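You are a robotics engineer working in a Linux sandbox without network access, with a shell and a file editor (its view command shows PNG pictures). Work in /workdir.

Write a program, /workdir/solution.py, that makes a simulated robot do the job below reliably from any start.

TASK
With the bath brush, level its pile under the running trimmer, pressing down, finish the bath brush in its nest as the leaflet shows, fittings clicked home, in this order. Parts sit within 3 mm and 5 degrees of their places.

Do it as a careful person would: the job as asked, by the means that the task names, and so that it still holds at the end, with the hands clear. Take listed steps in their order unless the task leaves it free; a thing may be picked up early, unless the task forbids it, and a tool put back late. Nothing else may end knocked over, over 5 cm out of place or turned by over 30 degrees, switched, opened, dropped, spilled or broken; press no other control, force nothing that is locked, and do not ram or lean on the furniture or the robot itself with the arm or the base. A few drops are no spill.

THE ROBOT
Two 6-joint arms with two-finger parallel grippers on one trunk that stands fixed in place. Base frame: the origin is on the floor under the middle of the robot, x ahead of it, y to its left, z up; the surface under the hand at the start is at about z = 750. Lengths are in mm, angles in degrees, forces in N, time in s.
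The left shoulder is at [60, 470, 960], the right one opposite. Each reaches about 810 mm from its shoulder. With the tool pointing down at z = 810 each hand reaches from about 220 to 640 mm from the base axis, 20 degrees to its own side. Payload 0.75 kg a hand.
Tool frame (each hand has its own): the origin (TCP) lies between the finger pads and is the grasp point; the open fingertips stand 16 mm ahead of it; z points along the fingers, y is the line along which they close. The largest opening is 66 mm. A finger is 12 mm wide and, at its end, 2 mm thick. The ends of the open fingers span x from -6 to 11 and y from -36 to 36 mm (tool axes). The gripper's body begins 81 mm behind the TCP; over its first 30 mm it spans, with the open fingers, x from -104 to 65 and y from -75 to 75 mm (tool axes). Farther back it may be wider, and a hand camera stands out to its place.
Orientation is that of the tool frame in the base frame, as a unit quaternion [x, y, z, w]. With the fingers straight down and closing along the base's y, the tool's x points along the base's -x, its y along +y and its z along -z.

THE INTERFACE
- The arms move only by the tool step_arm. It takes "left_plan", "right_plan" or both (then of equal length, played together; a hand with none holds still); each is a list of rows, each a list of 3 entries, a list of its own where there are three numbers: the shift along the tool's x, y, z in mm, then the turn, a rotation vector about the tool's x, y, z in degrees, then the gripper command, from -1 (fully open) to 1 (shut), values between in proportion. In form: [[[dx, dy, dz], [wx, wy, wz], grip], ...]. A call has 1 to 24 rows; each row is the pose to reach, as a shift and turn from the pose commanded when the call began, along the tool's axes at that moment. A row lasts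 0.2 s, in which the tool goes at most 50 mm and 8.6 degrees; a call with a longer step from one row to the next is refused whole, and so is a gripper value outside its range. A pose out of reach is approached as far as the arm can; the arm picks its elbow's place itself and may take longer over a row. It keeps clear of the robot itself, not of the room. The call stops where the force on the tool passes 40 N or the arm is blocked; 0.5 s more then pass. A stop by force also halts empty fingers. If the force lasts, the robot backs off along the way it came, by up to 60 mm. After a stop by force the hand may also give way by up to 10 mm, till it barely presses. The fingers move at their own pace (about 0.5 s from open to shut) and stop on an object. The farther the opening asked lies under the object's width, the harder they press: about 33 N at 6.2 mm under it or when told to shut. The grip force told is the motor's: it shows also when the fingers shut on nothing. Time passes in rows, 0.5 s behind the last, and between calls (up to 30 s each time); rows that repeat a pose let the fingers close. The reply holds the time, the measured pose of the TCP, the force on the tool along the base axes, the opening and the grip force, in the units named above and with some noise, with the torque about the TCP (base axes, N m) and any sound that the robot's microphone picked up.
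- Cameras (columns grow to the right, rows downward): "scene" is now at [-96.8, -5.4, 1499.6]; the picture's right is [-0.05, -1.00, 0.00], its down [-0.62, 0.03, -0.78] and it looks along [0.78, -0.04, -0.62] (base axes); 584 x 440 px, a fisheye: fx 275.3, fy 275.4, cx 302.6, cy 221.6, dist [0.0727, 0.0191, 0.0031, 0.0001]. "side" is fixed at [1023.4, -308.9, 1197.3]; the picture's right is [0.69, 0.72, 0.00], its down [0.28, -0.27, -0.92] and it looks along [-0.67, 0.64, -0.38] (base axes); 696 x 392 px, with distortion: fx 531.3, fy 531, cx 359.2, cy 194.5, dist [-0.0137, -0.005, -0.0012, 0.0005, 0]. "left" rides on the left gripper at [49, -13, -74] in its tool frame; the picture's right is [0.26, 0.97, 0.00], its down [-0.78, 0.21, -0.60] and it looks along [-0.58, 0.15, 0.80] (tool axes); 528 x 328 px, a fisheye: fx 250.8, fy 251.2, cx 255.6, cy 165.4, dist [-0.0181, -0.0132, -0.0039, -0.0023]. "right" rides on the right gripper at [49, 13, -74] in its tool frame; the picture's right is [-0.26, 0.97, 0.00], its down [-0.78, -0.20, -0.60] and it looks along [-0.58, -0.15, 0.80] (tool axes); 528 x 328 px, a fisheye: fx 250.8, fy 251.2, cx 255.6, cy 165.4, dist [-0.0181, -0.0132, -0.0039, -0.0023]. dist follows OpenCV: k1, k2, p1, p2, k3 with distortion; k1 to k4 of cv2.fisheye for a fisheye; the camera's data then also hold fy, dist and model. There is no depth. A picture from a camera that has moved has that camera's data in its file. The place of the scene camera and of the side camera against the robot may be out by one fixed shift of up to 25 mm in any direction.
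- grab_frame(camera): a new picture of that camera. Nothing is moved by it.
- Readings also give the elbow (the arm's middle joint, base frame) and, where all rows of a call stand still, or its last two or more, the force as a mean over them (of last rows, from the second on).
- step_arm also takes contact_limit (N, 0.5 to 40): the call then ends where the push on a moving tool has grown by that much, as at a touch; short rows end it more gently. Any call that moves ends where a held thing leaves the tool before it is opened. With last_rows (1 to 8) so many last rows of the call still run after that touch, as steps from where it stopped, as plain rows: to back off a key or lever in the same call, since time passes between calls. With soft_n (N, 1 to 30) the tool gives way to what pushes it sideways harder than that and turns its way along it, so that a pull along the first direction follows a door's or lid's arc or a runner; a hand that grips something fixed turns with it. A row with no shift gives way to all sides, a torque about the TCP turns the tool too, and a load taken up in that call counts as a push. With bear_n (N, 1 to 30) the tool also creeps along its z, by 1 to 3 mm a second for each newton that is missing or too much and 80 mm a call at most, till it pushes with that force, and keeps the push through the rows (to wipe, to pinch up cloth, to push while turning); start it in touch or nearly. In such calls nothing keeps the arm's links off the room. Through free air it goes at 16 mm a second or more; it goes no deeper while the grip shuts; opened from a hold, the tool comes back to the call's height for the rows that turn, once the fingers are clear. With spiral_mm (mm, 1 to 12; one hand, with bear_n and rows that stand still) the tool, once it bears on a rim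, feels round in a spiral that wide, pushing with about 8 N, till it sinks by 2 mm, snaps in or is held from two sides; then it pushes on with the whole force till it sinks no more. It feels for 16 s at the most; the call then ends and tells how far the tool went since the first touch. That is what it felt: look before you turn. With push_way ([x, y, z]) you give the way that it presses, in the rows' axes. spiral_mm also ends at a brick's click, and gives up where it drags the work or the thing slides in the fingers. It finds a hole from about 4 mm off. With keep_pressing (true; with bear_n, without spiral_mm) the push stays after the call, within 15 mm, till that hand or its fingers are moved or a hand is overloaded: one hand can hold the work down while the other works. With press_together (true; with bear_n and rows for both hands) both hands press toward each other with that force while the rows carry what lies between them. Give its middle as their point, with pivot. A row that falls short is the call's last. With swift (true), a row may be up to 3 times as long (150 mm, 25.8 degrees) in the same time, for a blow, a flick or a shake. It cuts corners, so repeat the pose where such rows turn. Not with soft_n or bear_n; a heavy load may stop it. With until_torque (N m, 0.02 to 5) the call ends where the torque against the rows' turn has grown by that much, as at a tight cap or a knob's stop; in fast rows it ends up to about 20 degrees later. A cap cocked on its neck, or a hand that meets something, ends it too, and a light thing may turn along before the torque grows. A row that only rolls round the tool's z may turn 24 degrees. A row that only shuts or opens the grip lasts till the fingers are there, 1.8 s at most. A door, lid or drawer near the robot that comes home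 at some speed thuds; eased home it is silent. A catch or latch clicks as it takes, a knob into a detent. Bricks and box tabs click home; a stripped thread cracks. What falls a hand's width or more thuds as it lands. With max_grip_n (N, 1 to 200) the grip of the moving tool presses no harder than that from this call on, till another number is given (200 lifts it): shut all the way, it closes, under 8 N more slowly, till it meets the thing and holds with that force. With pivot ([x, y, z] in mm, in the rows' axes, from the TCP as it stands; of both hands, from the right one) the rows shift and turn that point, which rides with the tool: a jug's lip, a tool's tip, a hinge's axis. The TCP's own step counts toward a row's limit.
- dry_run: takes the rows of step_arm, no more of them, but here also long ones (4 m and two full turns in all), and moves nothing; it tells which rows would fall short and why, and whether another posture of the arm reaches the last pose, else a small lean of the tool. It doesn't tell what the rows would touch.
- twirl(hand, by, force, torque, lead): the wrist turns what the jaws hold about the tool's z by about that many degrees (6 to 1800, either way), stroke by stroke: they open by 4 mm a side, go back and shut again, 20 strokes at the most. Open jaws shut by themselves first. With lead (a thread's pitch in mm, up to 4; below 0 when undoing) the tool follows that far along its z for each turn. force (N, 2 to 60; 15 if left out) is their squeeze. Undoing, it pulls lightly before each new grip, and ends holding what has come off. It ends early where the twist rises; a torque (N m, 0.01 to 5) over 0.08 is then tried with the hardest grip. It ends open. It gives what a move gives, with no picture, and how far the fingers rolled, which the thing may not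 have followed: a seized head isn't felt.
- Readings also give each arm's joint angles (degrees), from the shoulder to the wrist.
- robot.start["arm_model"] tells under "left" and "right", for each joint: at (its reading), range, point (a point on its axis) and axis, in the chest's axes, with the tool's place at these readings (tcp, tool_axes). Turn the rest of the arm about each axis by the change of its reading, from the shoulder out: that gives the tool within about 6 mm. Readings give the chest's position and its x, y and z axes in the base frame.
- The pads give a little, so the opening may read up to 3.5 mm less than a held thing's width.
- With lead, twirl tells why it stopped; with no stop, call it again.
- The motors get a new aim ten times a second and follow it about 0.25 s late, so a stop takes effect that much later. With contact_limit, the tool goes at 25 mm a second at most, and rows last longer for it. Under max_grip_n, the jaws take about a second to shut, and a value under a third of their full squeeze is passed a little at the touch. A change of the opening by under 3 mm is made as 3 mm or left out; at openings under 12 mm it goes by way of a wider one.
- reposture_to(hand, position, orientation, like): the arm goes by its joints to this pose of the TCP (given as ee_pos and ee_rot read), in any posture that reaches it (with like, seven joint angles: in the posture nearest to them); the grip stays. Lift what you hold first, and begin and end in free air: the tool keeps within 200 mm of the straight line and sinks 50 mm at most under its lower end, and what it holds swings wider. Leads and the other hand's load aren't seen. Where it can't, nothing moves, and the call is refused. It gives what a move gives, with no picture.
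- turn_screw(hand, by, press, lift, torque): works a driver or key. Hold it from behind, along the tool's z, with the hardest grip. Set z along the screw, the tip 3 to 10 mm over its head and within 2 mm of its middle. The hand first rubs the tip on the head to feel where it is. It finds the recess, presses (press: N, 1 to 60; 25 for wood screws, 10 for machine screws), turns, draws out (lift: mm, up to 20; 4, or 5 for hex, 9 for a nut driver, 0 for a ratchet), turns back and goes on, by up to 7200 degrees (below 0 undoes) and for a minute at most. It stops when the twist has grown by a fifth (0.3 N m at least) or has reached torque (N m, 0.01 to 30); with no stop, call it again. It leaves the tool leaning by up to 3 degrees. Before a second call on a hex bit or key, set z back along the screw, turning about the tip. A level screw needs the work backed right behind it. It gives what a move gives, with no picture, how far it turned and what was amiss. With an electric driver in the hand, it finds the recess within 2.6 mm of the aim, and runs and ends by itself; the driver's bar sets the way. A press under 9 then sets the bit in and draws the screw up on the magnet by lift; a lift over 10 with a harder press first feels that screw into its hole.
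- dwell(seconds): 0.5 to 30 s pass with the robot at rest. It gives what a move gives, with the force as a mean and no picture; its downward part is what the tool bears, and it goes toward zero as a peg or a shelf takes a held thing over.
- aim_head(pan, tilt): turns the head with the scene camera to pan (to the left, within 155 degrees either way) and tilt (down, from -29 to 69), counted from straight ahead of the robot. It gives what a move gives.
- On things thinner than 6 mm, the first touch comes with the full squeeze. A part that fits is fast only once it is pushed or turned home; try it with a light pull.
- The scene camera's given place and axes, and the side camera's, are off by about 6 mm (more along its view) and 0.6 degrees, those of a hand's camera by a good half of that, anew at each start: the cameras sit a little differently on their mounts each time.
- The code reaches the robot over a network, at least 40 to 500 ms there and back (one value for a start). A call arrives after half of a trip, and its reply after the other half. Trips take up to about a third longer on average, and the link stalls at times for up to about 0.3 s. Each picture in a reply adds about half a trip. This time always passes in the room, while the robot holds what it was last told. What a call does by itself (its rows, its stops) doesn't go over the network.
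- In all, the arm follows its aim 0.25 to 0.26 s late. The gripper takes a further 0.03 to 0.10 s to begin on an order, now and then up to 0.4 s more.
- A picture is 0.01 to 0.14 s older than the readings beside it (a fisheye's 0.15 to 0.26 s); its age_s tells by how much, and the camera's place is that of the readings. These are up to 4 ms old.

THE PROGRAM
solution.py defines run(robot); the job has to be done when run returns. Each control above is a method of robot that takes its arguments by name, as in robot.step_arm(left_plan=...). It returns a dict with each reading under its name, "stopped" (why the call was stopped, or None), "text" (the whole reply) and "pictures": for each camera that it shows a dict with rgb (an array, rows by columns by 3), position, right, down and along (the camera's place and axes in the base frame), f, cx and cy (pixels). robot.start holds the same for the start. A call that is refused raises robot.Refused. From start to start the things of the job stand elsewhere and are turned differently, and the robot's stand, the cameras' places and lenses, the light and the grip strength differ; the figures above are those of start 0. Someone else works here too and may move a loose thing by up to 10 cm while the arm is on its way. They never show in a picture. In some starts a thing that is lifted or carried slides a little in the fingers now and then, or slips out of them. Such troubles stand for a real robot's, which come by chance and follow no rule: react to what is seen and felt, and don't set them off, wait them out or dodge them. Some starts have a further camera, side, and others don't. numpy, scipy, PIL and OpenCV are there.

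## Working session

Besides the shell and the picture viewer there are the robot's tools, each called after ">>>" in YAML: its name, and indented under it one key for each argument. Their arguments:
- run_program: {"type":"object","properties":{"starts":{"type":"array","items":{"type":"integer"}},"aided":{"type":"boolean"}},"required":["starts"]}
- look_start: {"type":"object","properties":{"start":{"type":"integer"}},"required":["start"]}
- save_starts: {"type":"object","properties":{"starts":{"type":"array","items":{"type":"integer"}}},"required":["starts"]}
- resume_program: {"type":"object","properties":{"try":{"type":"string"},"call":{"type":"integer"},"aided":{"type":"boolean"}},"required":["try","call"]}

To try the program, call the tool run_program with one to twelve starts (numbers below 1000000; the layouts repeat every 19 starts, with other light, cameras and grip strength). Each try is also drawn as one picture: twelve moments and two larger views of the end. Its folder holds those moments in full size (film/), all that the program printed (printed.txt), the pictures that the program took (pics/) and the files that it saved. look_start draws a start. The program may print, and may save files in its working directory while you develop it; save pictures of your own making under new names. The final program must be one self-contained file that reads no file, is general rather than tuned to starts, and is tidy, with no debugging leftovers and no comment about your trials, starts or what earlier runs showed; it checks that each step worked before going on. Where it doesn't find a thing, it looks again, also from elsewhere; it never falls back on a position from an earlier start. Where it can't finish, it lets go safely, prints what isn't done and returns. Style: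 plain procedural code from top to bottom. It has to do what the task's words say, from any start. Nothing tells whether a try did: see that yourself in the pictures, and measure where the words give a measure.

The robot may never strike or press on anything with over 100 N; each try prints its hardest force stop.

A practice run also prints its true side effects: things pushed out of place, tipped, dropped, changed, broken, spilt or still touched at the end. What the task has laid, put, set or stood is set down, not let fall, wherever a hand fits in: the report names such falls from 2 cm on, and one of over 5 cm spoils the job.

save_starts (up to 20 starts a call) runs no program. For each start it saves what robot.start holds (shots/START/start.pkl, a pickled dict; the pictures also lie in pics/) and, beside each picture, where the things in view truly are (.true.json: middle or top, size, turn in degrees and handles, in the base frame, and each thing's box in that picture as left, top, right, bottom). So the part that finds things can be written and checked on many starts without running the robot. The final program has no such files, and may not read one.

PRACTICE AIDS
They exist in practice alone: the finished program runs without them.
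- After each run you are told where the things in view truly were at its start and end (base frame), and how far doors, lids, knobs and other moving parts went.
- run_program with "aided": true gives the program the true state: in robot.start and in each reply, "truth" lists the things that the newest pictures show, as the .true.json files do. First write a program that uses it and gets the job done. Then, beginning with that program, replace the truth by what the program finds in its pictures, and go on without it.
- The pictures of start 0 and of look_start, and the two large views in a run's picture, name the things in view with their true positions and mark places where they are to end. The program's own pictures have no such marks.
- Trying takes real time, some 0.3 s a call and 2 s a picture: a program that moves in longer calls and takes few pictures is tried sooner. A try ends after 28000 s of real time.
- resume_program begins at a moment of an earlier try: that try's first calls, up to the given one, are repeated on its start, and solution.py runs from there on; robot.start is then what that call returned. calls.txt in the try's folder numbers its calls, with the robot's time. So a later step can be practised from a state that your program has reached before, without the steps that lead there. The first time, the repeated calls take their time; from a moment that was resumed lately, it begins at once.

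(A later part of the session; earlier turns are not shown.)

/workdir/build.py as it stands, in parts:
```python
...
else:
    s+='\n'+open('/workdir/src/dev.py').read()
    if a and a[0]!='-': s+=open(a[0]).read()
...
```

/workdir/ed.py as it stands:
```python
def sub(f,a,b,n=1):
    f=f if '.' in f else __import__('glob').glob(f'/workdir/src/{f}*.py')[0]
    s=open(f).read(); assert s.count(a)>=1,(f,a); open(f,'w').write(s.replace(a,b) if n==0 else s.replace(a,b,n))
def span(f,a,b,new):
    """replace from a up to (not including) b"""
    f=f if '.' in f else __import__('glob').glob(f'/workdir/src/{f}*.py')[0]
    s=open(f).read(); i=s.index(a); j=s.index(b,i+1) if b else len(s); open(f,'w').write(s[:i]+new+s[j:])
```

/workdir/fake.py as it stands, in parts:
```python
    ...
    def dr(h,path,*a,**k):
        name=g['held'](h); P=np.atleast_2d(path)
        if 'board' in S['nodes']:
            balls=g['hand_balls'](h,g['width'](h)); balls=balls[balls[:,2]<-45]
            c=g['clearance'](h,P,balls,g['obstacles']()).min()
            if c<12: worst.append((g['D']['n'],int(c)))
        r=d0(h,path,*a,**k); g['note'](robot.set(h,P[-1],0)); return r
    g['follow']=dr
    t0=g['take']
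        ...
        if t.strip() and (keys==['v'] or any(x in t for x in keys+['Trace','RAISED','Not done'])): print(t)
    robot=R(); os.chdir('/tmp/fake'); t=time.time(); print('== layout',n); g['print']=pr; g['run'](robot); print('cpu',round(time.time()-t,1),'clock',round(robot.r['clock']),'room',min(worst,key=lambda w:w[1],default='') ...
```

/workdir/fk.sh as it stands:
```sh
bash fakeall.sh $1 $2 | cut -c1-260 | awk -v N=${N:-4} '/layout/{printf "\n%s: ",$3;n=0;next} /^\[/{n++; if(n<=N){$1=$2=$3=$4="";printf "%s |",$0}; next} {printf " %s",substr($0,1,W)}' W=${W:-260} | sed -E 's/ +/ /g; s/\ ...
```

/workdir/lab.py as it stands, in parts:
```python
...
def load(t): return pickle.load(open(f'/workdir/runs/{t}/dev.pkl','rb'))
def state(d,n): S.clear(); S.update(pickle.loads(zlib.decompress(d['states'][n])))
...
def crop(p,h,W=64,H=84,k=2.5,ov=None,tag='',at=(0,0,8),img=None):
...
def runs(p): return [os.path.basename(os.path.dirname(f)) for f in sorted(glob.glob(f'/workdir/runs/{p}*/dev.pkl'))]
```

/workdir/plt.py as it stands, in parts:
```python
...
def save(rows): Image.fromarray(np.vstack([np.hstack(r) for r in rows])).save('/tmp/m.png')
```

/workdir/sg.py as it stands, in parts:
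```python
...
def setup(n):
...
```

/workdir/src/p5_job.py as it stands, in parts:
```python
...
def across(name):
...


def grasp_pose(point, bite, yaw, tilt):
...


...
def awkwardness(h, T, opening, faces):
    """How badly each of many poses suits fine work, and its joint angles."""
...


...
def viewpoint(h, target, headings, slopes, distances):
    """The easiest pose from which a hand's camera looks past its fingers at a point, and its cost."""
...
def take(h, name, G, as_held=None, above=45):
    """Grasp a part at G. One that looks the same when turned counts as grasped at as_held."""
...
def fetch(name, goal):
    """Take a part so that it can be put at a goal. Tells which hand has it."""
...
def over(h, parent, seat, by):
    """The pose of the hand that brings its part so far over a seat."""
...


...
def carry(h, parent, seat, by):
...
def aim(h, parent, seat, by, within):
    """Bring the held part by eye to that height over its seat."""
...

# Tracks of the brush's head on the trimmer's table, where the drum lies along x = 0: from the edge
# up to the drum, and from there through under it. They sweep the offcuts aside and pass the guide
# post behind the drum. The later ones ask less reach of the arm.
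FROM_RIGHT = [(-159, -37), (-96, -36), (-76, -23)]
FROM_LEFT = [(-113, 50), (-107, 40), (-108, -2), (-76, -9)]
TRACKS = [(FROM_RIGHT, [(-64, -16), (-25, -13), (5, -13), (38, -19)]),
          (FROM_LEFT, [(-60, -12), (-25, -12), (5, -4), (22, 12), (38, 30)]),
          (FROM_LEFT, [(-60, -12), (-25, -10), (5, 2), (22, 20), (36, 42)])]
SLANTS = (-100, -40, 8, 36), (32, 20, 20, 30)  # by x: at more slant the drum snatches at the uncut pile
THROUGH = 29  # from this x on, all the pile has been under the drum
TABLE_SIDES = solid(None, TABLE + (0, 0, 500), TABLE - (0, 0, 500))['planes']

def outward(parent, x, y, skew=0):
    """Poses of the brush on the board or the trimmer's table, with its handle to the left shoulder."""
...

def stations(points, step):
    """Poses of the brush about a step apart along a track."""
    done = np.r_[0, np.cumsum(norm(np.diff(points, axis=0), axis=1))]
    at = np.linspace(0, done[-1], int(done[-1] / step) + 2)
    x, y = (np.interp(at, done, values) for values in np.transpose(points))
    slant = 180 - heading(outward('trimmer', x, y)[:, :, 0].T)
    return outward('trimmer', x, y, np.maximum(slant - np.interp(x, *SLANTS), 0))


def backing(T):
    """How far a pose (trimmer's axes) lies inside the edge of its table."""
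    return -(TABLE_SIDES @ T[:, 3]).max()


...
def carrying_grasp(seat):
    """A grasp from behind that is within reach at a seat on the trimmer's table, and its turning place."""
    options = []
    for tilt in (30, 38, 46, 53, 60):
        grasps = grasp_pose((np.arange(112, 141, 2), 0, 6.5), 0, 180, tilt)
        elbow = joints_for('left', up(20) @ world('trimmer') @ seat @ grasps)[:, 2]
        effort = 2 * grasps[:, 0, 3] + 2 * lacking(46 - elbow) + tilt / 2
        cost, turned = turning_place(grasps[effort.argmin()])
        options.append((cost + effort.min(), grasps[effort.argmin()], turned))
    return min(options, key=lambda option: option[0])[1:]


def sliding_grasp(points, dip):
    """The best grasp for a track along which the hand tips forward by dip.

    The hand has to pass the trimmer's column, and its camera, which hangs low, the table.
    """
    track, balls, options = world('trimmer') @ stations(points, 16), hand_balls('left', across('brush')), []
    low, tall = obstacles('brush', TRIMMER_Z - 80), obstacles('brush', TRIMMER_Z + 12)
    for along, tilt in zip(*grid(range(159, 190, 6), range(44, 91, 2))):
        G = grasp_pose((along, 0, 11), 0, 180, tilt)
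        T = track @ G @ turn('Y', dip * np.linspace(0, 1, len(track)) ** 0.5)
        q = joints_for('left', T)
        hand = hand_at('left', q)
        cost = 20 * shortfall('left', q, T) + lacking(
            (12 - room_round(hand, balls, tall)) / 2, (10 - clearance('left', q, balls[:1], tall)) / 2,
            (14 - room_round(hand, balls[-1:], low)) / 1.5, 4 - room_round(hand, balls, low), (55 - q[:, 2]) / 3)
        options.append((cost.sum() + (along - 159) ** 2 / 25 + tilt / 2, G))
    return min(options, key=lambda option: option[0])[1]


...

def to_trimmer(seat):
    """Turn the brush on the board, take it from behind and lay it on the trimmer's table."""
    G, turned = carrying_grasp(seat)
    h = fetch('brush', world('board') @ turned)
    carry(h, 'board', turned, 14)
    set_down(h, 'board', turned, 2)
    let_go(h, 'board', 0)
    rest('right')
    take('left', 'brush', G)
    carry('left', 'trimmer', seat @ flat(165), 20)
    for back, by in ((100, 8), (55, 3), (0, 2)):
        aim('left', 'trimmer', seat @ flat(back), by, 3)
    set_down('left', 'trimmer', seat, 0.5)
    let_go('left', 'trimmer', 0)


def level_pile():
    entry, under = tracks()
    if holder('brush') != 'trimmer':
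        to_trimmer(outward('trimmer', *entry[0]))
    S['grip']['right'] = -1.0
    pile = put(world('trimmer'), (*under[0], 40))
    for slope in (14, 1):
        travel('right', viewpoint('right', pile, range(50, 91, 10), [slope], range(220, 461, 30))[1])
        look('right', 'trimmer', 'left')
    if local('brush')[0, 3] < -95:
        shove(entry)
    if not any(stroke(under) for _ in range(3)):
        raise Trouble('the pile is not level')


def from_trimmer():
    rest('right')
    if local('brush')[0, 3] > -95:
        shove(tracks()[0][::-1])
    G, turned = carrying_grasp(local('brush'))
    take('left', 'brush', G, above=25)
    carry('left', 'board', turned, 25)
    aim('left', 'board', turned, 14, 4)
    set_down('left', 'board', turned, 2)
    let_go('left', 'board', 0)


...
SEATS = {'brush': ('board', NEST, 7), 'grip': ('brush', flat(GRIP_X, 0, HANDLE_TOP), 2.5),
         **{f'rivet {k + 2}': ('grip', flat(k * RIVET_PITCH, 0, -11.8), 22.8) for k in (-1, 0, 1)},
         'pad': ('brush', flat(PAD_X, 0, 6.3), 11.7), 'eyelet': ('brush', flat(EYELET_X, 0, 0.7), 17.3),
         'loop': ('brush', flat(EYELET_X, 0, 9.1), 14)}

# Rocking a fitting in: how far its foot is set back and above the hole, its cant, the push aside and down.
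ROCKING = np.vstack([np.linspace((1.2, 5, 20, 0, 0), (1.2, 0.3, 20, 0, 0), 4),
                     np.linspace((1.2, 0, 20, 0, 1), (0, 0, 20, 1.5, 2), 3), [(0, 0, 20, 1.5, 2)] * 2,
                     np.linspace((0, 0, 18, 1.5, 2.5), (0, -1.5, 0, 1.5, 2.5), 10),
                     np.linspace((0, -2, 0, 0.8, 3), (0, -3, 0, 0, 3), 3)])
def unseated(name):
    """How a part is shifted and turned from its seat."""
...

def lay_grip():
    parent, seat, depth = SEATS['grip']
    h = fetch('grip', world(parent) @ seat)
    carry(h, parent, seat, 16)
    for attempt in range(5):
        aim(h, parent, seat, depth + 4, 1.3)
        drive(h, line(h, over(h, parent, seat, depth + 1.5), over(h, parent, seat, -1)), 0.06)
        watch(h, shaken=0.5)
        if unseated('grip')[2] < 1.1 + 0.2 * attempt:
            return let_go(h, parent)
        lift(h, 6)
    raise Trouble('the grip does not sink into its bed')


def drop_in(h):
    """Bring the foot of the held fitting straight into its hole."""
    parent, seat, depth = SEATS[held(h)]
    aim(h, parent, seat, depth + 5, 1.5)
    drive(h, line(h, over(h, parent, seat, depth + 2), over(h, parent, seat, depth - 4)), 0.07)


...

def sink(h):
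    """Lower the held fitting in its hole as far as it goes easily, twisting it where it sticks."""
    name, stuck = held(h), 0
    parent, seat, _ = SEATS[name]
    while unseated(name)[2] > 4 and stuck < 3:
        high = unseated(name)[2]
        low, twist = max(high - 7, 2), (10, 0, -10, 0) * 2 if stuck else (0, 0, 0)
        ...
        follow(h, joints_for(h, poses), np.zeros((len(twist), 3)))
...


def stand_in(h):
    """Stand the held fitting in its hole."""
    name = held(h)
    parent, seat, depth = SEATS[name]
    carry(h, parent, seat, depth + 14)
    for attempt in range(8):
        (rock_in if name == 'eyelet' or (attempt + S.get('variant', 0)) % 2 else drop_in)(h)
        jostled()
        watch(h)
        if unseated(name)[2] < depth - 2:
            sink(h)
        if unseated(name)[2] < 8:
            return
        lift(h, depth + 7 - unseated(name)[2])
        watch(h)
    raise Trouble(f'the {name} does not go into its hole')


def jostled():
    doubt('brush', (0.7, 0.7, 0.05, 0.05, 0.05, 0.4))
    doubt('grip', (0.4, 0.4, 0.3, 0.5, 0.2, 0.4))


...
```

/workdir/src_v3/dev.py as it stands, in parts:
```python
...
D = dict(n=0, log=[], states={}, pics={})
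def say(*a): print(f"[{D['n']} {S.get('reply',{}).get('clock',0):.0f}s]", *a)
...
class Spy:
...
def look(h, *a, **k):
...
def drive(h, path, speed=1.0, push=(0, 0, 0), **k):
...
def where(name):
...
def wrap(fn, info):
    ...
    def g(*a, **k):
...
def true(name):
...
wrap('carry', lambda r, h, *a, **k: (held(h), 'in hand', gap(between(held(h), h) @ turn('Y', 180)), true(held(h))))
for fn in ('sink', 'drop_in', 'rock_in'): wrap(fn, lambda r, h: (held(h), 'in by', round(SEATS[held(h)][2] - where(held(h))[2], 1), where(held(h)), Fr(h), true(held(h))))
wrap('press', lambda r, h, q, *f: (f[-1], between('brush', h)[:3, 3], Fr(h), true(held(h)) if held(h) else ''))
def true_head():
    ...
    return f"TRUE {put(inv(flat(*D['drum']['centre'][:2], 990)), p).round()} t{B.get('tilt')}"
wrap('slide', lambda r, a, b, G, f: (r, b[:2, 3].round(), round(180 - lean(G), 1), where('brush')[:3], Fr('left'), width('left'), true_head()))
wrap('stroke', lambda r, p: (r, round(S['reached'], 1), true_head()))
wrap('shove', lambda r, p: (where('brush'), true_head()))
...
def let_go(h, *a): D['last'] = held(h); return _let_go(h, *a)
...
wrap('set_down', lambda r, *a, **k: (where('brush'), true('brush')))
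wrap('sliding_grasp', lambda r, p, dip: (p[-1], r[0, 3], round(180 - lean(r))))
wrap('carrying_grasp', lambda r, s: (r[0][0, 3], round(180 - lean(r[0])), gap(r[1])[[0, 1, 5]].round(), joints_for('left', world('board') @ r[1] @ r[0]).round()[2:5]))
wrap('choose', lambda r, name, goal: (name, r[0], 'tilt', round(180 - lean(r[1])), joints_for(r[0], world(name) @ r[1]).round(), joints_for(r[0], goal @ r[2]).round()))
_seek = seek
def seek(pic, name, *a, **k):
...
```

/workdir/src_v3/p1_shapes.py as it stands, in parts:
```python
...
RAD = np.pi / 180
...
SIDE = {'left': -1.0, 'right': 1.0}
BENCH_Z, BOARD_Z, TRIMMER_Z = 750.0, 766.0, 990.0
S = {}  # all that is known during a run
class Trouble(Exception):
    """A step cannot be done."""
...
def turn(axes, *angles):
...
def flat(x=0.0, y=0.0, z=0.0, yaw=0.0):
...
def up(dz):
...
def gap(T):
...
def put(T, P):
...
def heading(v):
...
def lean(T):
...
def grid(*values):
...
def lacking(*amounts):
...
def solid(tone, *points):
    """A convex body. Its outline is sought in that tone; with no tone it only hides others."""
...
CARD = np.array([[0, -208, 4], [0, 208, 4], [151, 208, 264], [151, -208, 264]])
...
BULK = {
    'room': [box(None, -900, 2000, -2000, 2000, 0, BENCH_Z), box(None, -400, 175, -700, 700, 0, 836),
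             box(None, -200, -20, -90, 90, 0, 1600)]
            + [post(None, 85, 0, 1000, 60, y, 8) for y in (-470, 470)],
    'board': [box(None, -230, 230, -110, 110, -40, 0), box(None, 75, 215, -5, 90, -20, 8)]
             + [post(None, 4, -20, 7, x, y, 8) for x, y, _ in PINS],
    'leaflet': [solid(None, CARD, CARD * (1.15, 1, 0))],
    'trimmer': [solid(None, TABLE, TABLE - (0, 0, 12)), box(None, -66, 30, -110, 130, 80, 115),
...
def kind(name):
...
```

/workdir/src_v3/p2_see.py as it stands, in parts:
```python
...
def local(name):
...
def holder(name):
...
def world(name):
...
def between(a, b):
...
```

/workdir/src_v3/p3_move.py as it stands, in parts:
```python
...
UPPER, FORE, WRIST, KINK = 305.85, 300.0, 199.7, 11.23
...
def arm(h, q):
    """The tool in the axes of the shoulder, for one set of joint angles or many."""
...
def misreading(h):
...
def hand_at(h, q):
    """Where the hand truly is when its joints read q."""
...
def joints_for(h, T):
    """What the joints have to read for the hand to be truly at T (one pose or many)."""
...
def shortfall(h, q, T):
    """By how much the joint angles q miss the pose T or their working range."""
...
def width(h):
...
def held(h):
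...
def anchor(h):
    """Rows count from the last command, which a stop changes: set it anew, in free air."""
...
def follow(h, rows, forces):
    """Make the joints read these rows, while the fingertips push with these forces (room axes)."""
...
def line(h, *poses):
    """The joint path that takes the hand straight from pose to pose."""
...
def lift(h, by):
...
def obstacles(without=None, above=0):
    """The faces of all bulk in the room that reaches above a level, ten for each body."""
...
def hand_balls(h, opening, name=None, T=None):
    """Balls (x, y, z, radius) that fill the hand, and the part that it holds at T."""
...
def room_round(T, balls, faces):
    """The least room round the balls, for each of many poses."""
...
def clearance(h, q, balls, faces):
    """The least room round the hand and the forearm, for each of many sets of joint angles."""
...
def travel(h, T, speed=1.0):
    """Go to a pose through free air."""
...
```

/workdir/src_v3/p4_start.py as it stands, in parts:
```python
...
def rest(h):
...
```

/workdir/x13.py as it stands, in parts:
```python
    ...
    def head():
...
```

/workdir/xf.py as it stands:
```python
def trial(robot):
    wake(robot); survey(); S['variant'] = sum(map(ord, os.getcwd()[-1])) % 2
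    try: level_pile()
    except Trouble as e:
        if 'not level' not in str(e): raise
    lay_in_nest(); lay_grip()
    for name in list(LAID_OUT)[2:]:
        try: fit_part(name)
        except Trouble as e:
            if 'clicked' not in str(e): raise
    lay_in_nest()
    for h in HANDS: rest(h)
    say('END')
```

```bash
cd /workdir; cat > /tmp/e.py <<'EOF'
from ed import *
span('p5','# Tracks of the brush','TABLE_SIDES =','''# Tracks of the brush's head on the trimmer's table, where the drum lies along x = 0: from the edge
# up to the drum, from there half way under it, and right through. They sweep the offcuts aside and
# pass the guide post behind the drum. The later ones ask less reach of the arm.
TRACKS = [([(-159, -37), (-96, -36), (-76, -20)], [(-60, -14), (-25, -6), (13, -4)], [(-50, -11), (5, -10), (38, -16)]),
          ([(-113, 50), (-107, 40), (-108, -2), (-76, -9)], [(-25, -4), (13, 6)], [(5, -2), (22, 12), (38, 30)]),
          ([(-125, 28), (-100, 15), (-76, 5)], [(-25, 8), (12, 17)], [(5, 8), (22, 20), (36, 42)])]
HALF_WAY, THROUGH = 5, 30  # from these x on, the middle of the pile and all of it have been under the drum
SQUARELY, ANYHOW = (15, 18, 21), (18, 22, 26, 40)  # slants to the feed; the drum snatches at an uncut pile fed askew
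DIP = 3  # the hand tips forward by this much to keep the head down
''')
span('p5','def stations(','def backing(','''def stations(points, slant, step):
    """Poses of the brush about a step apart, from where it lies along a track, at that slant or less."""
    start = local('brush')
    points = np.vstack([start[:2, 3], points])
    done = np.r_[0, np.cumsum(norm(np.diff(points, axis=0), axis=1))]
    at = np.linspace(0, done[-1], int(done[-1] / step) + 2)
    x, y = (np.interp(at, done, values) for values in points.T)
    yaw = np.maximum(heading(outward('trimmer', x, y)[..., 0].T), 180 - slant)
    return flat(x, y, 0, yaw + (heading(start[:, 0]) % 360 - yaw) * np.maximum(1 - at / 30, 0))


''')
sub('p5','''    for tilt in (30, 38, 46, 53, 60):
        grasps = grasp_pose((np.arange(112, 141, 2), 0, 6.5), 0, 180, tilt)''','''    # The flatter the hand, the nearer its camera comes to the end of the handle.
    for tilt, least in ((30, 112), (38, 112), (46, 112), (53, 116), (60, 130)):
        grasps = grasp_pose((np.arange(least, 141, 2), 0, 6.5), 0, 180, tilt)''')
span('p5','def sliding_grasp(','def to_trimmer(','''def sliding_grasp(points, slants):
    """The best grasp and slant for a track.

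    The hand has to pass the trimmer's column, and its camera, which hangs low, the table.
    """
    balls, options = hand_balls('left', across('brush')), []
    low, tall = obstacles('brush', TRIMMER_Z - 80), obstacles('brush', TRIMMER_Z + 12)
    for slant, along, tilt in zip(*grid(slants, (159, 174, 189), range(46, 89, 3))):
        G = grasp_pose((along, 0, 11), 0, 180, tilt)
        T = world('trimmer') @ stations(points, slant, 16) @ G
        T[1:] = T[1:] @ turn('Y', DIP)
        q = joints_for('left', T)
        hand = hand_at('left', q)
        cost = 20 * shortfall('left', q, T) + lacking(
            (12 - room_round(hand, balls, tall)) / 2, (12 - clearance('left', q, balls[:1], tall)) / 1.5,
            (14 - room_round(hand, balls[-1:], low)) / 1.5, 4 - room_round(hand, balls, low),
            (55 - q[:, 2]) / 4, (abs(q[:, 3]) - 35) / 4)
        options.append((cost.max() + cost.mean() + (along - 159) / 3 + tilt / 4, G, slant))
    return min(options, key=lambda option: option[0])[1:]


def tracks():
    """The first set of tracks that the arm can follow to the end."""
    shoulder = between('trimmer', 'left shoulder')[:2, 3]
    return S.setdefault('tracks', next((t for t in TRACKS if norm(t[-1][-1] - shoulder) < 992), TRACKS[-1]))


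def slide(a, b, G, force, speed=0.15):
    """Slide the brush from a to b, bearing down as hard as will not tip it over the edge. False if it sticks."""
    down = min(force, 70 / max(5 - min(backing(a @ G), backing(b @ G)), 1))
    way, before = (world('trimmer') @ (b - a) @ G)[:2, 3], width('left')
    # The push bends the hand up, which would lift the brush's head.
    q = joints_for('left', world('trimmer') @ b @ G @ turn('Y', 0.25 * down))
    push = np.r_[0.18 * (down + 1.5) * way / (norm(way) + 1), -down]
    free = drive('left', q, speed, push, learn=0.3 * np.eye(6)[0])
    anchor('left')
    # The brush stays flat and pivots in the fingers.
    node = S['nodes']['brush']
    node['T'] = turn('Y', -world('brush')[2, 0] / RAD) @ node['T']
    behind = (world('left') - hand_at('left', q))[:3, 3] @ world('brush')[:3, 0]
    return free and behind < 6 and abs(width('left') - before) < 0.8


def shove(points):
    """Move the brush along a track on the trimmer's table."""
    G, slant = sliding_grasp(points, ANYHOW[-1:])
    track = stations(points, slant, 20)
    take('left', 'brush', G, above=25)
    for a, b in zip(track, track[1:]):
        slide(a, b, G, 0.5)
    watch('left')
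    let_go('left', 'trimmer', 0)


def stroke(points, slants):
    """Pass the head under the drum and back, pressing down. Tells how far it got."""
    G, slant = sliding_grasp(points, slants)
    track, k = stations(points, slant, 8), 0
    take('left', 'brush', G, above=25)
    look('right', 'left')
    while k < len(track) - 1 and slide(track[k], track[k + 1], G @ turn('Y', DIP), 5, 0.06):
        k += 1
    look('right', 'left')
    deepest = between('trimmer', 'left')
    back = track[[*range(k, 0, -3), 0]]
    for a, b in zip(back, back[1:]):
        slide(a, b, G @ turn('Y', DIP), 5)
    watch('left', shaken=3)
    reached = (deepest @ local('brush'))[0, 3]
    look('right', 'left')
    let_go('left', 'trimmer', 0)
    return reached


''')
span('p5','def level_pile(','    G, turned = carrying_grasp(local(','''def level_pile():
    entry, half_way, through = tracks()
    if holder('brush') != 'trimmer':
        to_trimmer(outward('trimmer', *entry[0]))
    S['grip']['right'] = -1.0
    pile = put(world('trimmer'), (*entry[-1], 40))
    for slope in (14, 1):
        travel('right', viewpoint('right', pile, range(50, 91, 10), [slope], range(220, 461, 30))[1])
        look('right', 'trimmer', 'left')
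    if local('brush')[0, 3] < -95:
        shove(entry[1:])
    for points, slants, enough in ((half_way, SQUARELY, HALF_WAY), (through, ANYHOW, THROUGH)):
        if not any(stroke(points, slants) > enough for _ in range(3)):
            raise Trouble('the pile is not level')


def from_trimmer():
    rest('right')
    if local('brush')[0, 3] > -95:
        shove(tracks()[0][-2::-1])
''')
span('p5','def lay_grip(','def drop_in(','''def lay_grip():
    parent, seat, depth = SEATS['grip']
    h = fetch('grip', world(parent) @ seat)
    carry(h, parent, seat, 16)
    for shift in SHIFTS:
        aimed = seat @ flat(*shift)
        aim(h, parent, aimed, depth + 4, 1.3)
        drive(h, line(h, over(h, parent, aimed, depth + 1.5), over(h, parent, aimed, -1)), 0.06)
        watch(h, shaken=0.5)
        if unseated('grip')[2] < 1.5:
            return let_go(h, parent)
        lift(h, 14)
        jostled()
        watch(h, shaken=0.5)
    raise Trouble('the grip does not sink into its bed')


''')
sub('p5','# Rocking a fitting in:','''# Where a part does not go in, the aim is shifted by these steps in turn.
SHIFTS = [(0, 0), (0, 0), (0, 0), (0, 0), (0, 0.9), (0, -0.9), (0.9, 0), (-0.9, 0)]

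# Rocking a fitting in:''')
span('p5','def drop_in(','def sink(','''def drop_in(h, parent, seat, depth):
    """Bring the foot of the held fitting straight into its hole."""
    aim(h, parent, seat, depth + 5, 1.5)
    drive(h, line(h, over(h, parent, seat, depth + 2), over(h, parent, seat, depth - 4)), 0.07)


def rock_in(h, parent, seat, depth, tried):
    """Catch the hole with the lower edge of the canted fitting's foot, and rock it upright."""
    def canted(way, back, z, cant):
        mouth = flat(*put(world(parent) @ seat, (0, 0, depth)), way)
        return mouth @ flat(-back, 0, z) @ turn('Y', cant) @ inv(mouth) @ over(h, parent, seat, depth)

    ways = heading(over(h, parent, seat, 0)[:, 0]) + np.array([90, -90, 0, 180])
    k = np.argmin(awkwardness(h, canted(ways, 0, 3, 20), width(h), obstacles())[0] + (0, 0, 25, 25) + 30 * tried)
    tried[k] += 1
    drive(h, line(h, canted(ways[k], 1.2, 7, 20)), 0.3, learn=0.15)
    watch(h, shaken=0.5)
    back, z, cant, aside, down = ROCKING.T
    follow(h, joints_for(h, canted(ways[k], back, z, cant)), put(turn('Z', ways[k]), np.c_[aside, 0 * aside, -down]))


''')
span('p5','def stand_in(','def jostled(','''def stand_in(h):
    """Stand the held fitting in its hole."""
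    name, tried = held(h), np.zeros(4)
    parent, seat, depth = SEATS[name]
    carry(h, parent, seat, depth + 14)
    for attempt, shift in enumerate(SHIFTS):
        if name == 'eyelet' or (attempt + S.get('variant', 0)) % 2:
            rock_in(h, parent, seat @ flat(*shift), depth, tried)
        else:
            drop_in(h, parent, seat @ flat(*shift), depth)
        jostled()
        watch(h)
        if unseated(name)[2] < depth - 2 or norm(unseated(name)[:2]) < 0.7:
            sink(h)
        if unseated(name)[2] < 8:
            return
        lift(h, depth + 14 - unseated(name)[2])
        watch(h)
    raise Trouble(f'the {name} does not go into its hole')


''')
sub('src/dev.py',"wrap(fn, lambda r, h: (held(h)","wrap(fn, lambda r, h, *a: (held(h), *a[3:]")
sub('src/dev.py',"lambda r, a, b, G, f: (r, b[:2, 3].round(), round(180 - lean(G), 1), where('brush')[:3]","lambda r, a, b, G, f, *s: (r, b[:2, 3].round(), round(180 - heading(b[:, 0])), where('brush')[:3], round(180 - heading(between('trimmer', 'brush')[:, 0]))")
sub('src/dev.py',"lambda r, p: (r, round(S['reached'], 1), true_head())","lambda r, *a: (round(r, 1), true_head())")
sub('src/dev.py',"lambda r, p, dip: (p[-1], r[0, 3], round(180 - lean(r)))","lambda r, p, s: (p[-1], r[0][0, 3], round(180 - lean(r[0])), r[1], joints_for('left', world('trimmer') @ stations(p, r[1], 30) @ r[0] @ turn('Y', 3))[:, 2:5].T.round().astype(int).tolist())")
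sub('src/dev.py',"""f"TRUE {put(inv(flat(*D['drum']['centre'][:2], 990)), p).round()} t{B.get('tilt')}\"""","""f"TRUE {put(inv(flat(*D['drum']['centre'][:2], 990, 1.7)), p).round()} s{181.7 - B['yaw']:.0f} t{B.get('tilt')}\"""")
sub('src/dev.py',"_seek = seek","""_watch = watch
def watch(h, *a, **k):
    _watch(h, *a, **k)
    if held(h) != 'brush' and norm(where(held(h))[:2]) < 9: say('  at', where(held(h)), true(held(h))[:40])
_seek = seek""")
EOF
PYTHONPATH=. python /tmp/e.py; N=4 bash fk.sh sliding_grasp xf.py | sed 's/, / /g'
```

```text
0: -76 -20 159.0 52 40 [[81 72 62 55] [0 0 0 0] [28 31 35 38]] | 13 -4 174.0 79 21 [[87 81 75 67 58] [0 -2 0 0 0] [-12 -10 -7 -4 0]] | 38 -16 189.0 76 22 [[90 83 74 63 49] [0 0 0 0 0] [-9 -6 -3 2 9]] | -159 -37 159.0 49 40 [[49 57 68 77] [0 0 0 0] [45 41 36 33]] | cpu 12.9 clock 552 room 50 5
1: -76 -20 159.0 46 40 [[86 79 71 67] [0 0 0 0] [34 36 39 41]] | 13 -4 159.0 58 15 [[81 73 65 58 49] [0 -32 -34 -30 -26] [19 28 33 34 37]] | 38 -16 189.0 58 18 [[90 81 73 64 52] [0 -37 -32 -26 -21] [16 26 27 30 34]] | -159 -37 159.0 46 40 [[67 71 79 86] [0 0 0 0] [41 39 36 34]] | cpu 12.7 clock 585 room 83 10
2: -76 -20 159.0 58 40 [[78 70 61 55] [0 0 0 0] [20 24 28 30]] | 13 -4 189.0 64 21 [[75 67 60 51 40] [0 -32 -33 -26 -20] [14 20 24 27 31]] | 38 -16 189.0 70 22 [[80 70 61 50 30] [0 -52 -43 -31 -20] [3 16 17 20 28]] | -159 -37 159.0 55 40 [[51 56 67 75] [0 0 0 0] [36 34 29 26]] | cpu 12.6 clock 593 room 84 2
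3: -76 -20 159.0 49 40 [[77 68 58 52] [0 0 0 0] [33 36 40 43]] | 13 -4 189.0 61 21 [[80 74 67 60 50] [0 -21 -22 -17 -13] [16 20 23 25 29]] | 38 -16 189.0 67 22 [[85 77 69 59 44] [0 -34 -27 -19 -12] [5 13 14 18 24]] | -159 -37 159.0 49 40 [[52 58 68 77] [0 0 0 0] [43 40 36 33]] | cpu 12.5 clock 569 room 79 6
4: -76 -20 159.0 49 40 [[77 68 58 52] [0 0 0 0] [33 36 40 43]] | 13 -4 189.0 61 21 [[80 74 67 60 50] [0 -21 -22 -17 -13] [16 20 23 25 29]] | 38 -16 189.0 67 22 [[85 77 69 59 44] [0 -34 -27 -19 -12] [5 13 14 18 24]] | -159 -37 159.0 49 40 [[52 58 68 77] [0 0 0 0] [43 40 36 33]] | cpu 12.6 clock 572 room 79 6
5: -76 5 159.0 73 40 [[72 61 47] [0 0 0] [3 7 14]] | 12 17 189.0 79 21 [[67 49 36 19] [0 -64 -49 -32] [-4 17 18 23]] | 36 42 189.0 88 22 [[71 60 49 36 19 19] [0 44 54 23 -41 -30] [-18 -18 -16 -6 13 10]] | -125 28 159.0 73 40 [[47 61 72] [0 0 0] [14 7 3]] | cpu 15.6 clock 665 room 94 -8
6: -76 -20 159.0 64 40 [[79 70 60 54] [0 0 0 0] [12 15 20 23]] | 13 -4 189.0 70 18 [[73 65 57 47 33] [0 -38 -40 -30 -21] [6 14 18 21 26]] | 38 -16 189.0 82 22 [[81 74 64 51 30] [0 27 21 1 -14] [-14 -13 -8 0 11]] | -159 -37 159.0 61 40 [[49 56 67 76] [0 0 0 0] [29 26 21 17]] | cpu 14.7 clock 604 room 83 -3
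7: -76 -9 159.0 67 40 [[75 69 62 49] [0 0 0 0] [9 12 15 21]] | 13 6 189.0 73 21 [[69 59 50 39 22] [0 -38 -39 -29 -18] [4 13 17 20 27]] | 38 30 189.0 82 40 [[75 67 58 46 37 30] [0 -1 0 0 0 0] [-12 -8 -4 2 6 10]] | -113 50 159.0 67 40 [[49 62 69 75] [0 0 0 0] [21 15 12 9]] | cpu 13.1 clock 569 room 81 -8
8: -76 -20 159.0 49 40 [[77 68 58 52] [0 0 0 0] [33 36 40 43]] | 13 -4 189.0 61 21 [[80 74 67 60 50] [0 -21 -22 -17 -13] [16 20 23 25 29]] | 38 -16 189.0 67 22 [[85 77 69 59 44] [0 -34 -27 -19 -12] [5 13 14 18 24]] | -159 -37 159.0 49 40 [[52 58 68 77] [0 0 0 0] [43 40 36 33]] | cpu 12.5 clock 568 room 18 1
9: -76 -20 159.0 46 40 [[93 87 79 75] [0 0 0 0] [31 34 36 38]] | 13 -4 159.0 52 15 [[82 75 68 61 52] [0 -19 -21 -18 -16] [27 32 36 38 41]] | 38 -16 189.0 55 18 [[93 86 79 70 59] [0 -26 -22 -17 -14] [19 25 27 29 34]] | -159 -37 159.0 46 40 [[75 79 87 93] [0 0 0 0] [38 36 34 31]] | cpu 12.6 clock 558 room 78 10
10: -76 -9 159.0 67 40 [[75 69 62 49] [0 0 0 0] [9 12 15 21]] | 13 6 189.0 73 21 [[69 59 50 39 22] [0 -38 -39 -29 -18] [4 13 17 20 27]] | 38 30 189.0 82 40 [[75 67 58 46 37 30] [0 -1 0 0 0 0] [-12 -8 -4 2 6 10]] | -113 50 159.0 67 40 [[49 62 69 75] [0 0 0 0] [21 15 12 9]] | cpu 12.8 clock 572 room 81 -8
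11: -76 -20 159.0 58 40 [[81 72 62 55] [0 0 0 0] [20 23 27 30]] | 13 -4 189.0 67 21 [[77 71 64 56 44] [0 -10 -9 -4 -1] [8 11 14 18 23]] | 38 -16 189.0 73 26 [[82 75 65 53 33] [0 0 0 0 0] [-2 1 5 11 20]] | -159 -37 159.0 55 40 [[50 58 68 77] [0 0 0 0] [36 33 28 25]] | cpu 12.0 clock 567 room 79 3
12: -76 -20 159.0 49 40 [[77 68 58 52] [0 0 0 0] [33 36 40 43]] | 13 -4 189.0 61 21 [[80 74 67 60 50] [0 -21 -22 -17 -13] [16 20 23 25 29]] | 38 -16 189.0 67 22 [[85 77 69 59 44] [0 -34 -27 -19 -12] [5 13 14 18 24]] | -159 -37 159.0 49 40 [[52 58 68 77] [0 0 0 0] [43 40 36 33]] | cpu 12.0 clock 558 room 18 -1
13: -76 -20 159.0 46 40 [[93 87 79 75] [0 0 0 0] [31 34 36 38]] | 13 -4 159.0 52 15 [[82 75 68 61 52] [0 -19 -21 -18 -16] [27 32 36 38 41]] | 38 -16 189.0 55 18 [[93 86 79 70 59] [0 -26 -22 -17 -14] [19 25 27 29 34]] | -159 -37 159.0 46 40 [[75 79 87 93] [0 0 0 0] [38 36 34 31]] | cpu 12.1 clock 557 room 78 10
14: -76 -20 159.0 58 40 [[78 70 61 55] [0 0 0 0] [20 24 28 30]] | 13 -4 189.0 64 21 [[75 67 60 51 40] [0 -32 -33 -26 -20] [14 20 24 27 31]] | 38 -16 189.0 70 22 [[80 70 61 50 30] [0 -52 -43 -31 -20] [3 16 17 20 28]] | -159 -37 159.0 55 40 [[51 56 67 75] [0 0 0 0] [36 34 29 26]] | cpu 12.8 clock 588 room 19 3
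15: -76 -20 159.0 46 40 [[93 87 79 75] [0 0 0 0] [31 34 36 38]] | 13 -4 159.0 52 15 [[82 75 68 61 52] [0 -19 -21 -18 -16] [27 32 36 38 41]] | 38 -16 189.0 55 18 [[93 86 79 70 59] [0 -26 -22 -17 -14] [19 25 27 29 34]] | -159 -37 159.0 46 40 [[75 79 87 93] [0 0 0 0] [38 36 34 31]] | cpu 12.6 clock 533 room 78 10
16: -76 -20 159.0 49 40 [[77 68 58 52] [0 0 0 0] [33 36 40 43]] | 13 -4 189.0 61 21 [[80 74 67 60 50] [0 -21 -22 -17 -13] [16 20 23 25 29]] | 38 -16 189.0 67 22 [[85 77 69 59 44] [0 -34 -27 -19 -12] [5 13 14 18 24]] | -159 -37 159.0 49 40 [[52 58 68 77] [0 0 0 0] [43 40 36 33]] | cpu 14.0 clock 571 room 79 6
17: -76 -20 159.0 64 40 [[75 66 56 51] [0 0 0 0] [14 17 22 24]] | 13 -4 189.0 73 21 [[73 64 56 47 35] [0 -60 -59 -50 -38] [2 17 21 22 25]] | 38 -16 189.0 85 40 [[80 74 65 53 36] [0 0 0 0 0] [-18 -15 -11 -6 3]] | -159 -37 159.0 64 40 [[51 56 66 75] [0 0 0 0] [24 22 17 14]] | cpu 14.0 clock 587 room 83 -5
18: -76 -20 159.0 58 40 [[81 72 62 55] [0 0 0 0] [20 23 27 30]] | 13 -4 189.0 67 21 [[77 71 64 56 44] [0 -10 -9 -4 -1] [8 11 14 18 23]] | 38 -16 189.0 79 26 [[86 79 69 58 42] [0 0 0 0 0] [-12 -9 -5 0 8]] | -159 -37 159.0 55 40 [[50 58 68 77] [0 0 0 0] [36 33 28 25]] | cpu 12.7 clock 548 room 75 5
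```

```bash
cd /workdir; cat > /tmp/e.py <<'EOF'
from ed import *
sub('p5',"(along - 159) / 3 + tilt / 4, G, slant))","(along + np.ptp(q[:, 3])) / 3 + tilt / 4, G, slant))")
sub('fake.py',"if c<12: worst.append((g['D']['n'],int(c)))","""if c<12:
                F=g['obstacles'](); cs=[g['clearance'](h,P,balls,F[:,[i]]).min() for i in range(F.shape[1])]; hand=g['room_round'](g['hand_at'](h,P),balls,F).min()
                worst.append((g['D']['n'],int(c),h[0],'hand' if hand<=c+.01 else 'fore',int(np.argmin(cs)),'/'.join([f.name for f in __import__('traceback').extract_stack() if f.name not in('g','dr','drive','<module>','run','trial','<genexpr>')][-4:])))""")
sub('fake.py',"min(worst,key=lambda w:w[1],default='')","[w for w in sorted(worst,key=lambda w:w[1])[:3] if w[1]<4]")
EOF
PYTHONPATH=. python /tmp/e.py; N=0 bash fk.sh xx xf.py | sed "s/, / /g; s/'//g"; python - <<'EOF'
exec(open('sg.py').read().split("if __name")[0]); setup(5); print([ (i,n) for i,n in enumerate(n for n in ['room']+S['shown'] if 'finger' not in n for p in BULK[kind(n)])][:30:1])
EOF
```

```text
0: cpu 13.9 clock 554 room []
1: cpu 12.9 clock 569 room []
2: cpu 13.6 clock 593 room [84 2 l fore 23 level_pile/stroke/slide 86 3 l fore 23 level_pile/stroke/slide]
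3: cpu 13.2 clock 569 room []
4: cpu 13.5 clock 572 room []
5: cpu 16.5 clock 665 room [94 -8 l fore 23 level_pile/stroke/slide 93 -7 l fore 23 level_pile/stroke/slide 95 -7 l fore 23 level_pile/stroke/slide]
6: cpu 13.8 clock 589 room [80 -3 l fore 23 level_pile/stroke/slide 82 -3 l fore 23 level_pile/stroke/slide 83 -2 l fore 23 level_pile/stroke/slide]
7: cpu 14.1 clock 569 room [81 -8 l fore 23 level_pile/stroke/slide 83 -7 l fore 23 level_pile/stroke/slide 82 -6 l fore 23 level_pile/stroke/slide]
8: cpu 13.2 clock 568 room [18 1 l hand 23 level_pile/to_trimmer/carry/travel]
9: cpu 13.0 clock 558 room []
10: cpu 14.6 clock 572 room [81 -8 l fore 23 level_pile/stroke/slide 82 -8 l fore 23 level_pile/stroke/slide 83 -8 l fore 23 level_pile/stroke/slide]
11: cpu 13.2 clock 567 room [79 3 l fore 23 level_pile/stroke/slide 80 3 l fore 23 level_pile/stroke/slide]
12: cpu 12.9 clock 558 room [18 -1 l hand 23 level_pile/to_trimmer/carry/travel]
13: cpu 12.7 clock 557 room []
14: cpu 14.1 clock 588 room [19 3 l hand 23 level_pile/to_trimmer/aim]
15: cpu 13.4 clock 533 room []
16: cpu 13.4 clock 571 room []
17: cpu 15.0 clock 587 room [83 -5 l fore 23 level_pile/stroke/slide 84 -4 l fore 23 level_pile/stroke/slide 82 -3 l fore 23 level_pile/stroke/slide]
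18: cpu 14.0 clock 548 room [][(0, 'room'), (1, 'room'), (2, 'room'), (3, 'room'), (4, 'room'), (5, 'board'), (6, 'board'), (7, 'board'), (8, 'board'), (9, 'board'), (10, 'board'), (11, 'board'), (12, 'board'), (13, 'trimmer'), (14, 'trimmer'), (15, 'trimmer'), (16, 'trimmer'), (17, 'trimmer'), (18, 'trimmer'), (19, 'trimmer'), (20, 'trimmer'), (21, 'trimmer'), (22, 'trimmer'), (23, 'leaflet'), (24, 'brush'), (25, 'brush'), (26, 'grip'), (27, 'rivet 1'), (28, 'rivet 2'), (29, 'rivet 3')]
```

```bash
cd /workdir; cat > /tmp/z.py <<'EOF'
exec(open('lab.py').read())
np.set_printoptions(precision=0)
for r in sys.argv[1:]:
  for t in runs(r):
    d=load(t); best=(99,)
    for n in sorted(d['states'])[20:]:
        state(d,n)
        if 'leaflet' not in S['nodes']: continue
        h='left'; w,s,e=(S['q'][h]+misreading(h))[:3]
        F=world(h+' shoulder')@turn('ZY',SIDE[h]*w,s+KINK)@up(UPPER)@turn('Y',e-KINK)
        B=np.array([[0,y,z,21 if z else 32] for z in range(0,301,30) for y in (-14,14)]); HB=hand_balls(h,width(h))
        P=put(inv(world('leaflet')),np.vstack([put(F,B[:,:3]),put(world(h),HB[:,:3])])); B=np.vstack([B,HB]); pl=BULK['leaflet'][0]['planes']
        c=(P@pl[:,:3].T+pl[:,3]).max(1)-B[:,3]; i=c.argmin()
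        if c[i]<best[0]: best=(round(c[i]),n,B[i],P[i],S['q'][h],round(180-lean(world(h))))
    print(t,*best,gap(world('leaflet'))[[0,1,5]])
EOF
python /tmp/z.py 045 059 058 057
```

```text
045_start247 52 110 [  0.  14. 120.  21.] [ 113. -280.  345.] [16. 49. 47.  2. 14.  2.] 70 [331. 654.  -2.]
045_start248 12 104 [  0.  14. 180.  21.] [ 163. -240.  351.] [ 26.  30.  89.  -1. -20.   2.] 79 [220. 561.   2.]
045_start249 0 94 [  0.  14. 180.  21.] [ 167. -209.  332.] [ 30.  33.  88.  -2. -26.   1.] 86 [220. 505.  -1.]
045_start250 6 98 [  0. -14. 210.  21.] [ 171. -235.  335.] [ 25.  27.  96.   2. -26.   2.] 82 [211. 526.   0.]
045_start252 -11 107 [  0.  14. 180.  21.] [ 159. -212.  288.] [29. 60. 35. -5. -0.  3.] 83 [303. 459.   6.]
045_start253 -2 95 [  0.  14. 210.  21.] [ 164. -226.  324.] [ 24.  38.  75.  -0. -14.   2.] 81 [311. 546.  -5.]
045_start254 73 26 [ -87.    0. -117.   31.] [ 154. -312.  183.] [ 42.  43.  69.  -2.  66. 134.] 0 [295. 511.   2.]
045_start256 29 49 [  0.  14. 240.  21.] [ 108. -258.  282.] [  25.   16.  130.   64.   27. -110.] 30 [190. 613.   3.]
045_start257 13 54 [  -4.   30. -110.   23.] [ 182. -234.  320.] [ 34.  11. 104. -77.  19.  82.] 61 [326. 524.  -6.]
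045_start261 -5 100 [  0.  14. 240.  21.] [ 163. -224.  314.] [ 30.  37.  78.  -3. -19.  -1.] 81 [278. 481.   4.]
045_start262 20 101 [  0.  14. 180.  21.] [ 171. -249.  363.] [ 23.  24.  98.  -3. -22.   2.] 78 [203. 605.  -1.]
045_start264 -4 108 [  0. -14. 120.  21.] [ 165. -205.  309.] [27. 58. 36.  8.  7.  0.] 79 [247. 469.  -1.]
059_start253 8 113 [  0.  14. 180.  21.] [ 170. -216.  355.] [ 23.  44.  55.  14.  14. -14.] 68 [311. 546.  -5.]
058_start253 15 123 [  0.  14. 150.  21.] [ 153. -244.  336.] [ 27.  51.  44. -34.  17.  37.] 71 [311. 546.  -5.]
057_start253 2 124 [  0.  14. 150.  21.] [ 168. -225.  335.] [24. 55. 35. -7. 23.  9.] 68 [311. 546.  -5.]
```

```bash
cd /workdir; ls runs/045_start252/film; python - <<'EOF'
from PIL import Image
import glob
f=sorted(glob.glob('/workdir/runs/045_start252/film/*'))
ims=[Image.open(x) for x in f[7:11]]; print(ims[0].size)
m=Image.new('RGB',(1400,900))
for i,im in enumerate(ims): m.paste(im.crop((100,70,380,250)).resize((700,450),Image.BICUBIC),(700*(i%2),450*(i//2)))
m.save('/tmp/m.jpg')
EOF
```

```text
00_0s.png
01_12s.png
02_25s.png
03_42s.png
04_54s.png
05_68s.png
06_79s.png
07_92s.png
08_106s.png
09_130s.png
10_146s.png
11_162s.png
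(640, 400)
```

View /tmp/m.jpg

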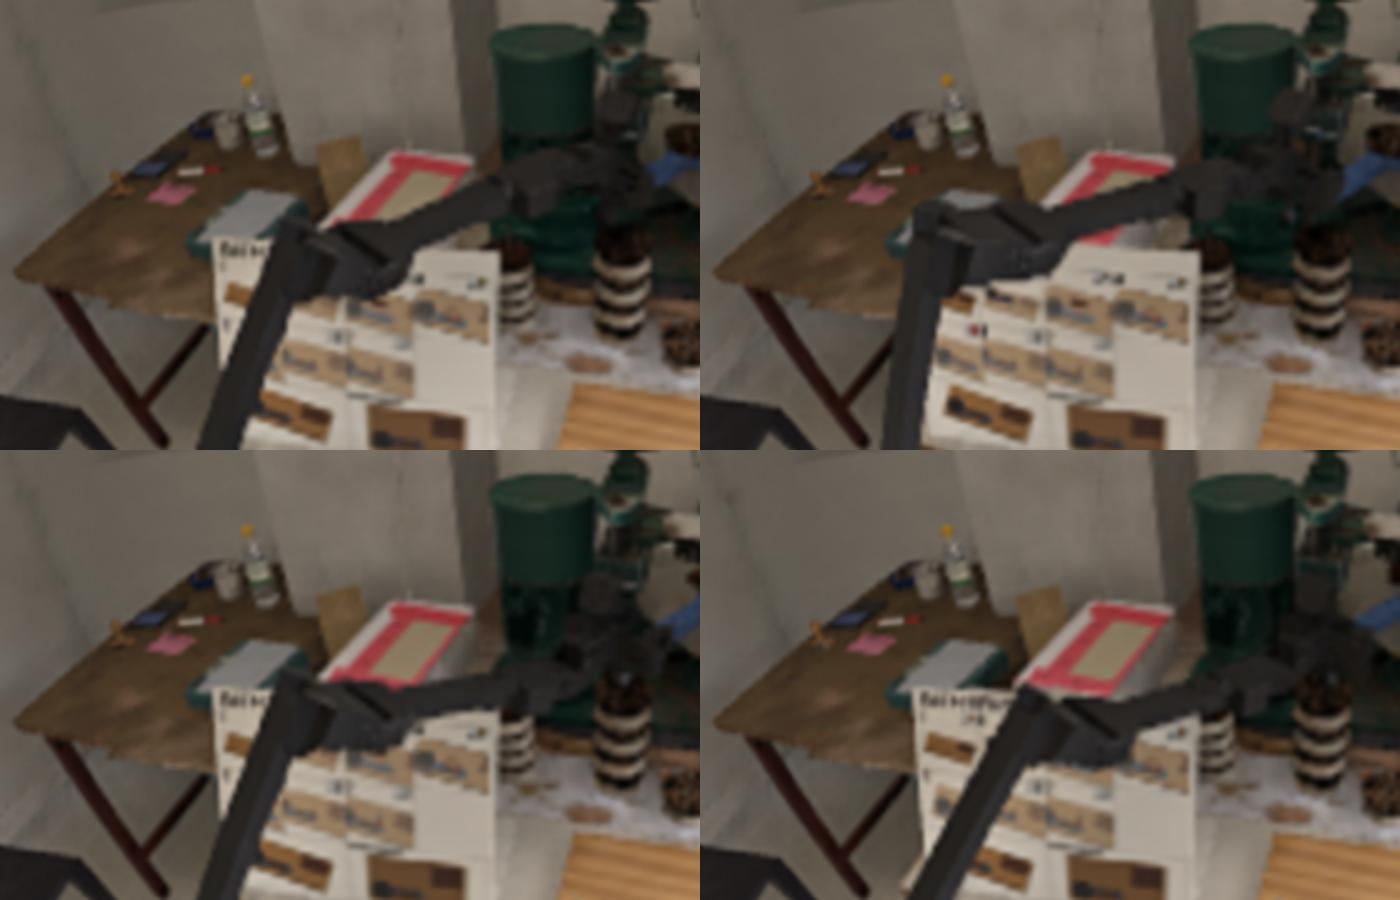

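```bash
cd /workdir; cat > /tmp/e.py <<'EOF'
from ed import *
sub('p1',"[solid(None, CARD, CARD * (1.15, 1, 0))]","[solid(None, CARD + (0, 0, 4), CARD + (3, 0, 4), CARD * (1.15, 1, 0))]")
sub('src/dev.py',"[:, 2:5].T.round()","[:, 2:4].T.round()")
EOF
PYTHONPATH=. python /tmp/e.py; N=3 bash fk.sh sliding_grasp xf.py | sed "s/, / /g; s/'//g" | grep -E '^(0|2|3|5|6|7|11|17):'
```

```text
0: -76 -20 159.0 52 40 [[81 72 62 55] [0 0 0 0]] | 13 -4 174.0 79 21 [[87 81 75 67 58] [0 -2 0 0 0]] | 38 -16 189.0 73 22 [[88 81 71 60 45] [0 0 0 0 0]] | cpu 19.4 clock 554 room []
2: -76 -20 159.0 58 40 [[78 70 61 55] [0 0 0 0]] | 13 -4 189.0 64 21 [[75 67 60 51 40] [0 -32 -33 -26 -20]] | 38 -16 189.0 70 22 [[80 70 61 50 30] [0 -52 -43 -31 -20]] | cpu 20.5 clock 593 room []
3: -76 -20 159.0 49 40 [[77 68 58 52] [0 0 0 0]] | 13 -4 189.0 61 21 [[80 74 67 60 50] [0 -21 -22 -17 -13]] | 38 -16 189.0 67 22 [[85 77 69 59 44] [0 -34 -27 -19 -12]] | cpu 18.5 clock 570 room []
5: -76 5 159.0 79 40 [[76 65 53] [0 0 0]] | 12 17 189.0 79 21 [[67 49 36 19] [0 -64 -49 -32]] | 36 42 189.0 82 40 [[69 60 49 32 19 19] [0 -1 0 0 0 0]] | cpu 23.0 clock 727 room [81 -1 l fore 23 level_pile/stroke/slide 82 -1 l fore 23 level_pile/stroke/slide 83 -1 l fore 23 level_pile/stroke/slide]
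6: -76 -20 159.0 64 40 [[79 70 60 54] [0 0 0 0]] | 13 -4 189.0 70 21 [[73 66 58 49 35] [0 -25 -26 -19 -12]] | 38 -16 189.0 82 26 [[81 74 64 51 30] [0 0 0 0 0]] | cpu 18.6 clock 578 room [79 1 l hand 16 level_pile/stroke/slide 80 1 l hand 16 level_pile/stroke/slide 77 2 l hand 13 level_pile/stroke/slide]
7: -76 -9 159.0 67 40 [[75 69 62 49] [0 0 0 0]] | 13 6 189.0 73 21 [[69 59 50 39 22] [0 -38 -39 -29 -18]] | 38 30 189.0 85 40 [[76 68 60 48 40 34] [0 -1 0 0 0 0]] | cpu 17.0 clock 567 room [82 2 l hand 16 level_pile/stroke/slide 83 3 l hand 16 level_pile/stroke/slide]
11: -76 -20 159.0 58 40 [[81 72 62 55] [0 0 0 0]] | 13 -4 189.0 67 21 [[77 71 64 56 44] [0 -10 -9 -4 -1]] | 38 -16 189.0 79 26 [[86 79 69 58 42] [0 0 0 0 0]] | cpu 18.4 clock 564 room []
17: -76 -20 159.0 64 40 [[75 66 56 51] [0 0 0 0]] | 13 -4 189.0 70 21 [[71 62 53 43 28] [0 -50 -48 -40 -30]] | 38 -16 189.0 85 40 [[80 74 65 53 36] [0 0 0 0 0]] | cpu 17.7 clock 583 room [82 -1 l hand 13 level_pile/stroke/slide 83 -1 l hand 13 level_pile/stroke/slide 80 0 l hand 16 level_pile/stroke/slide]
```

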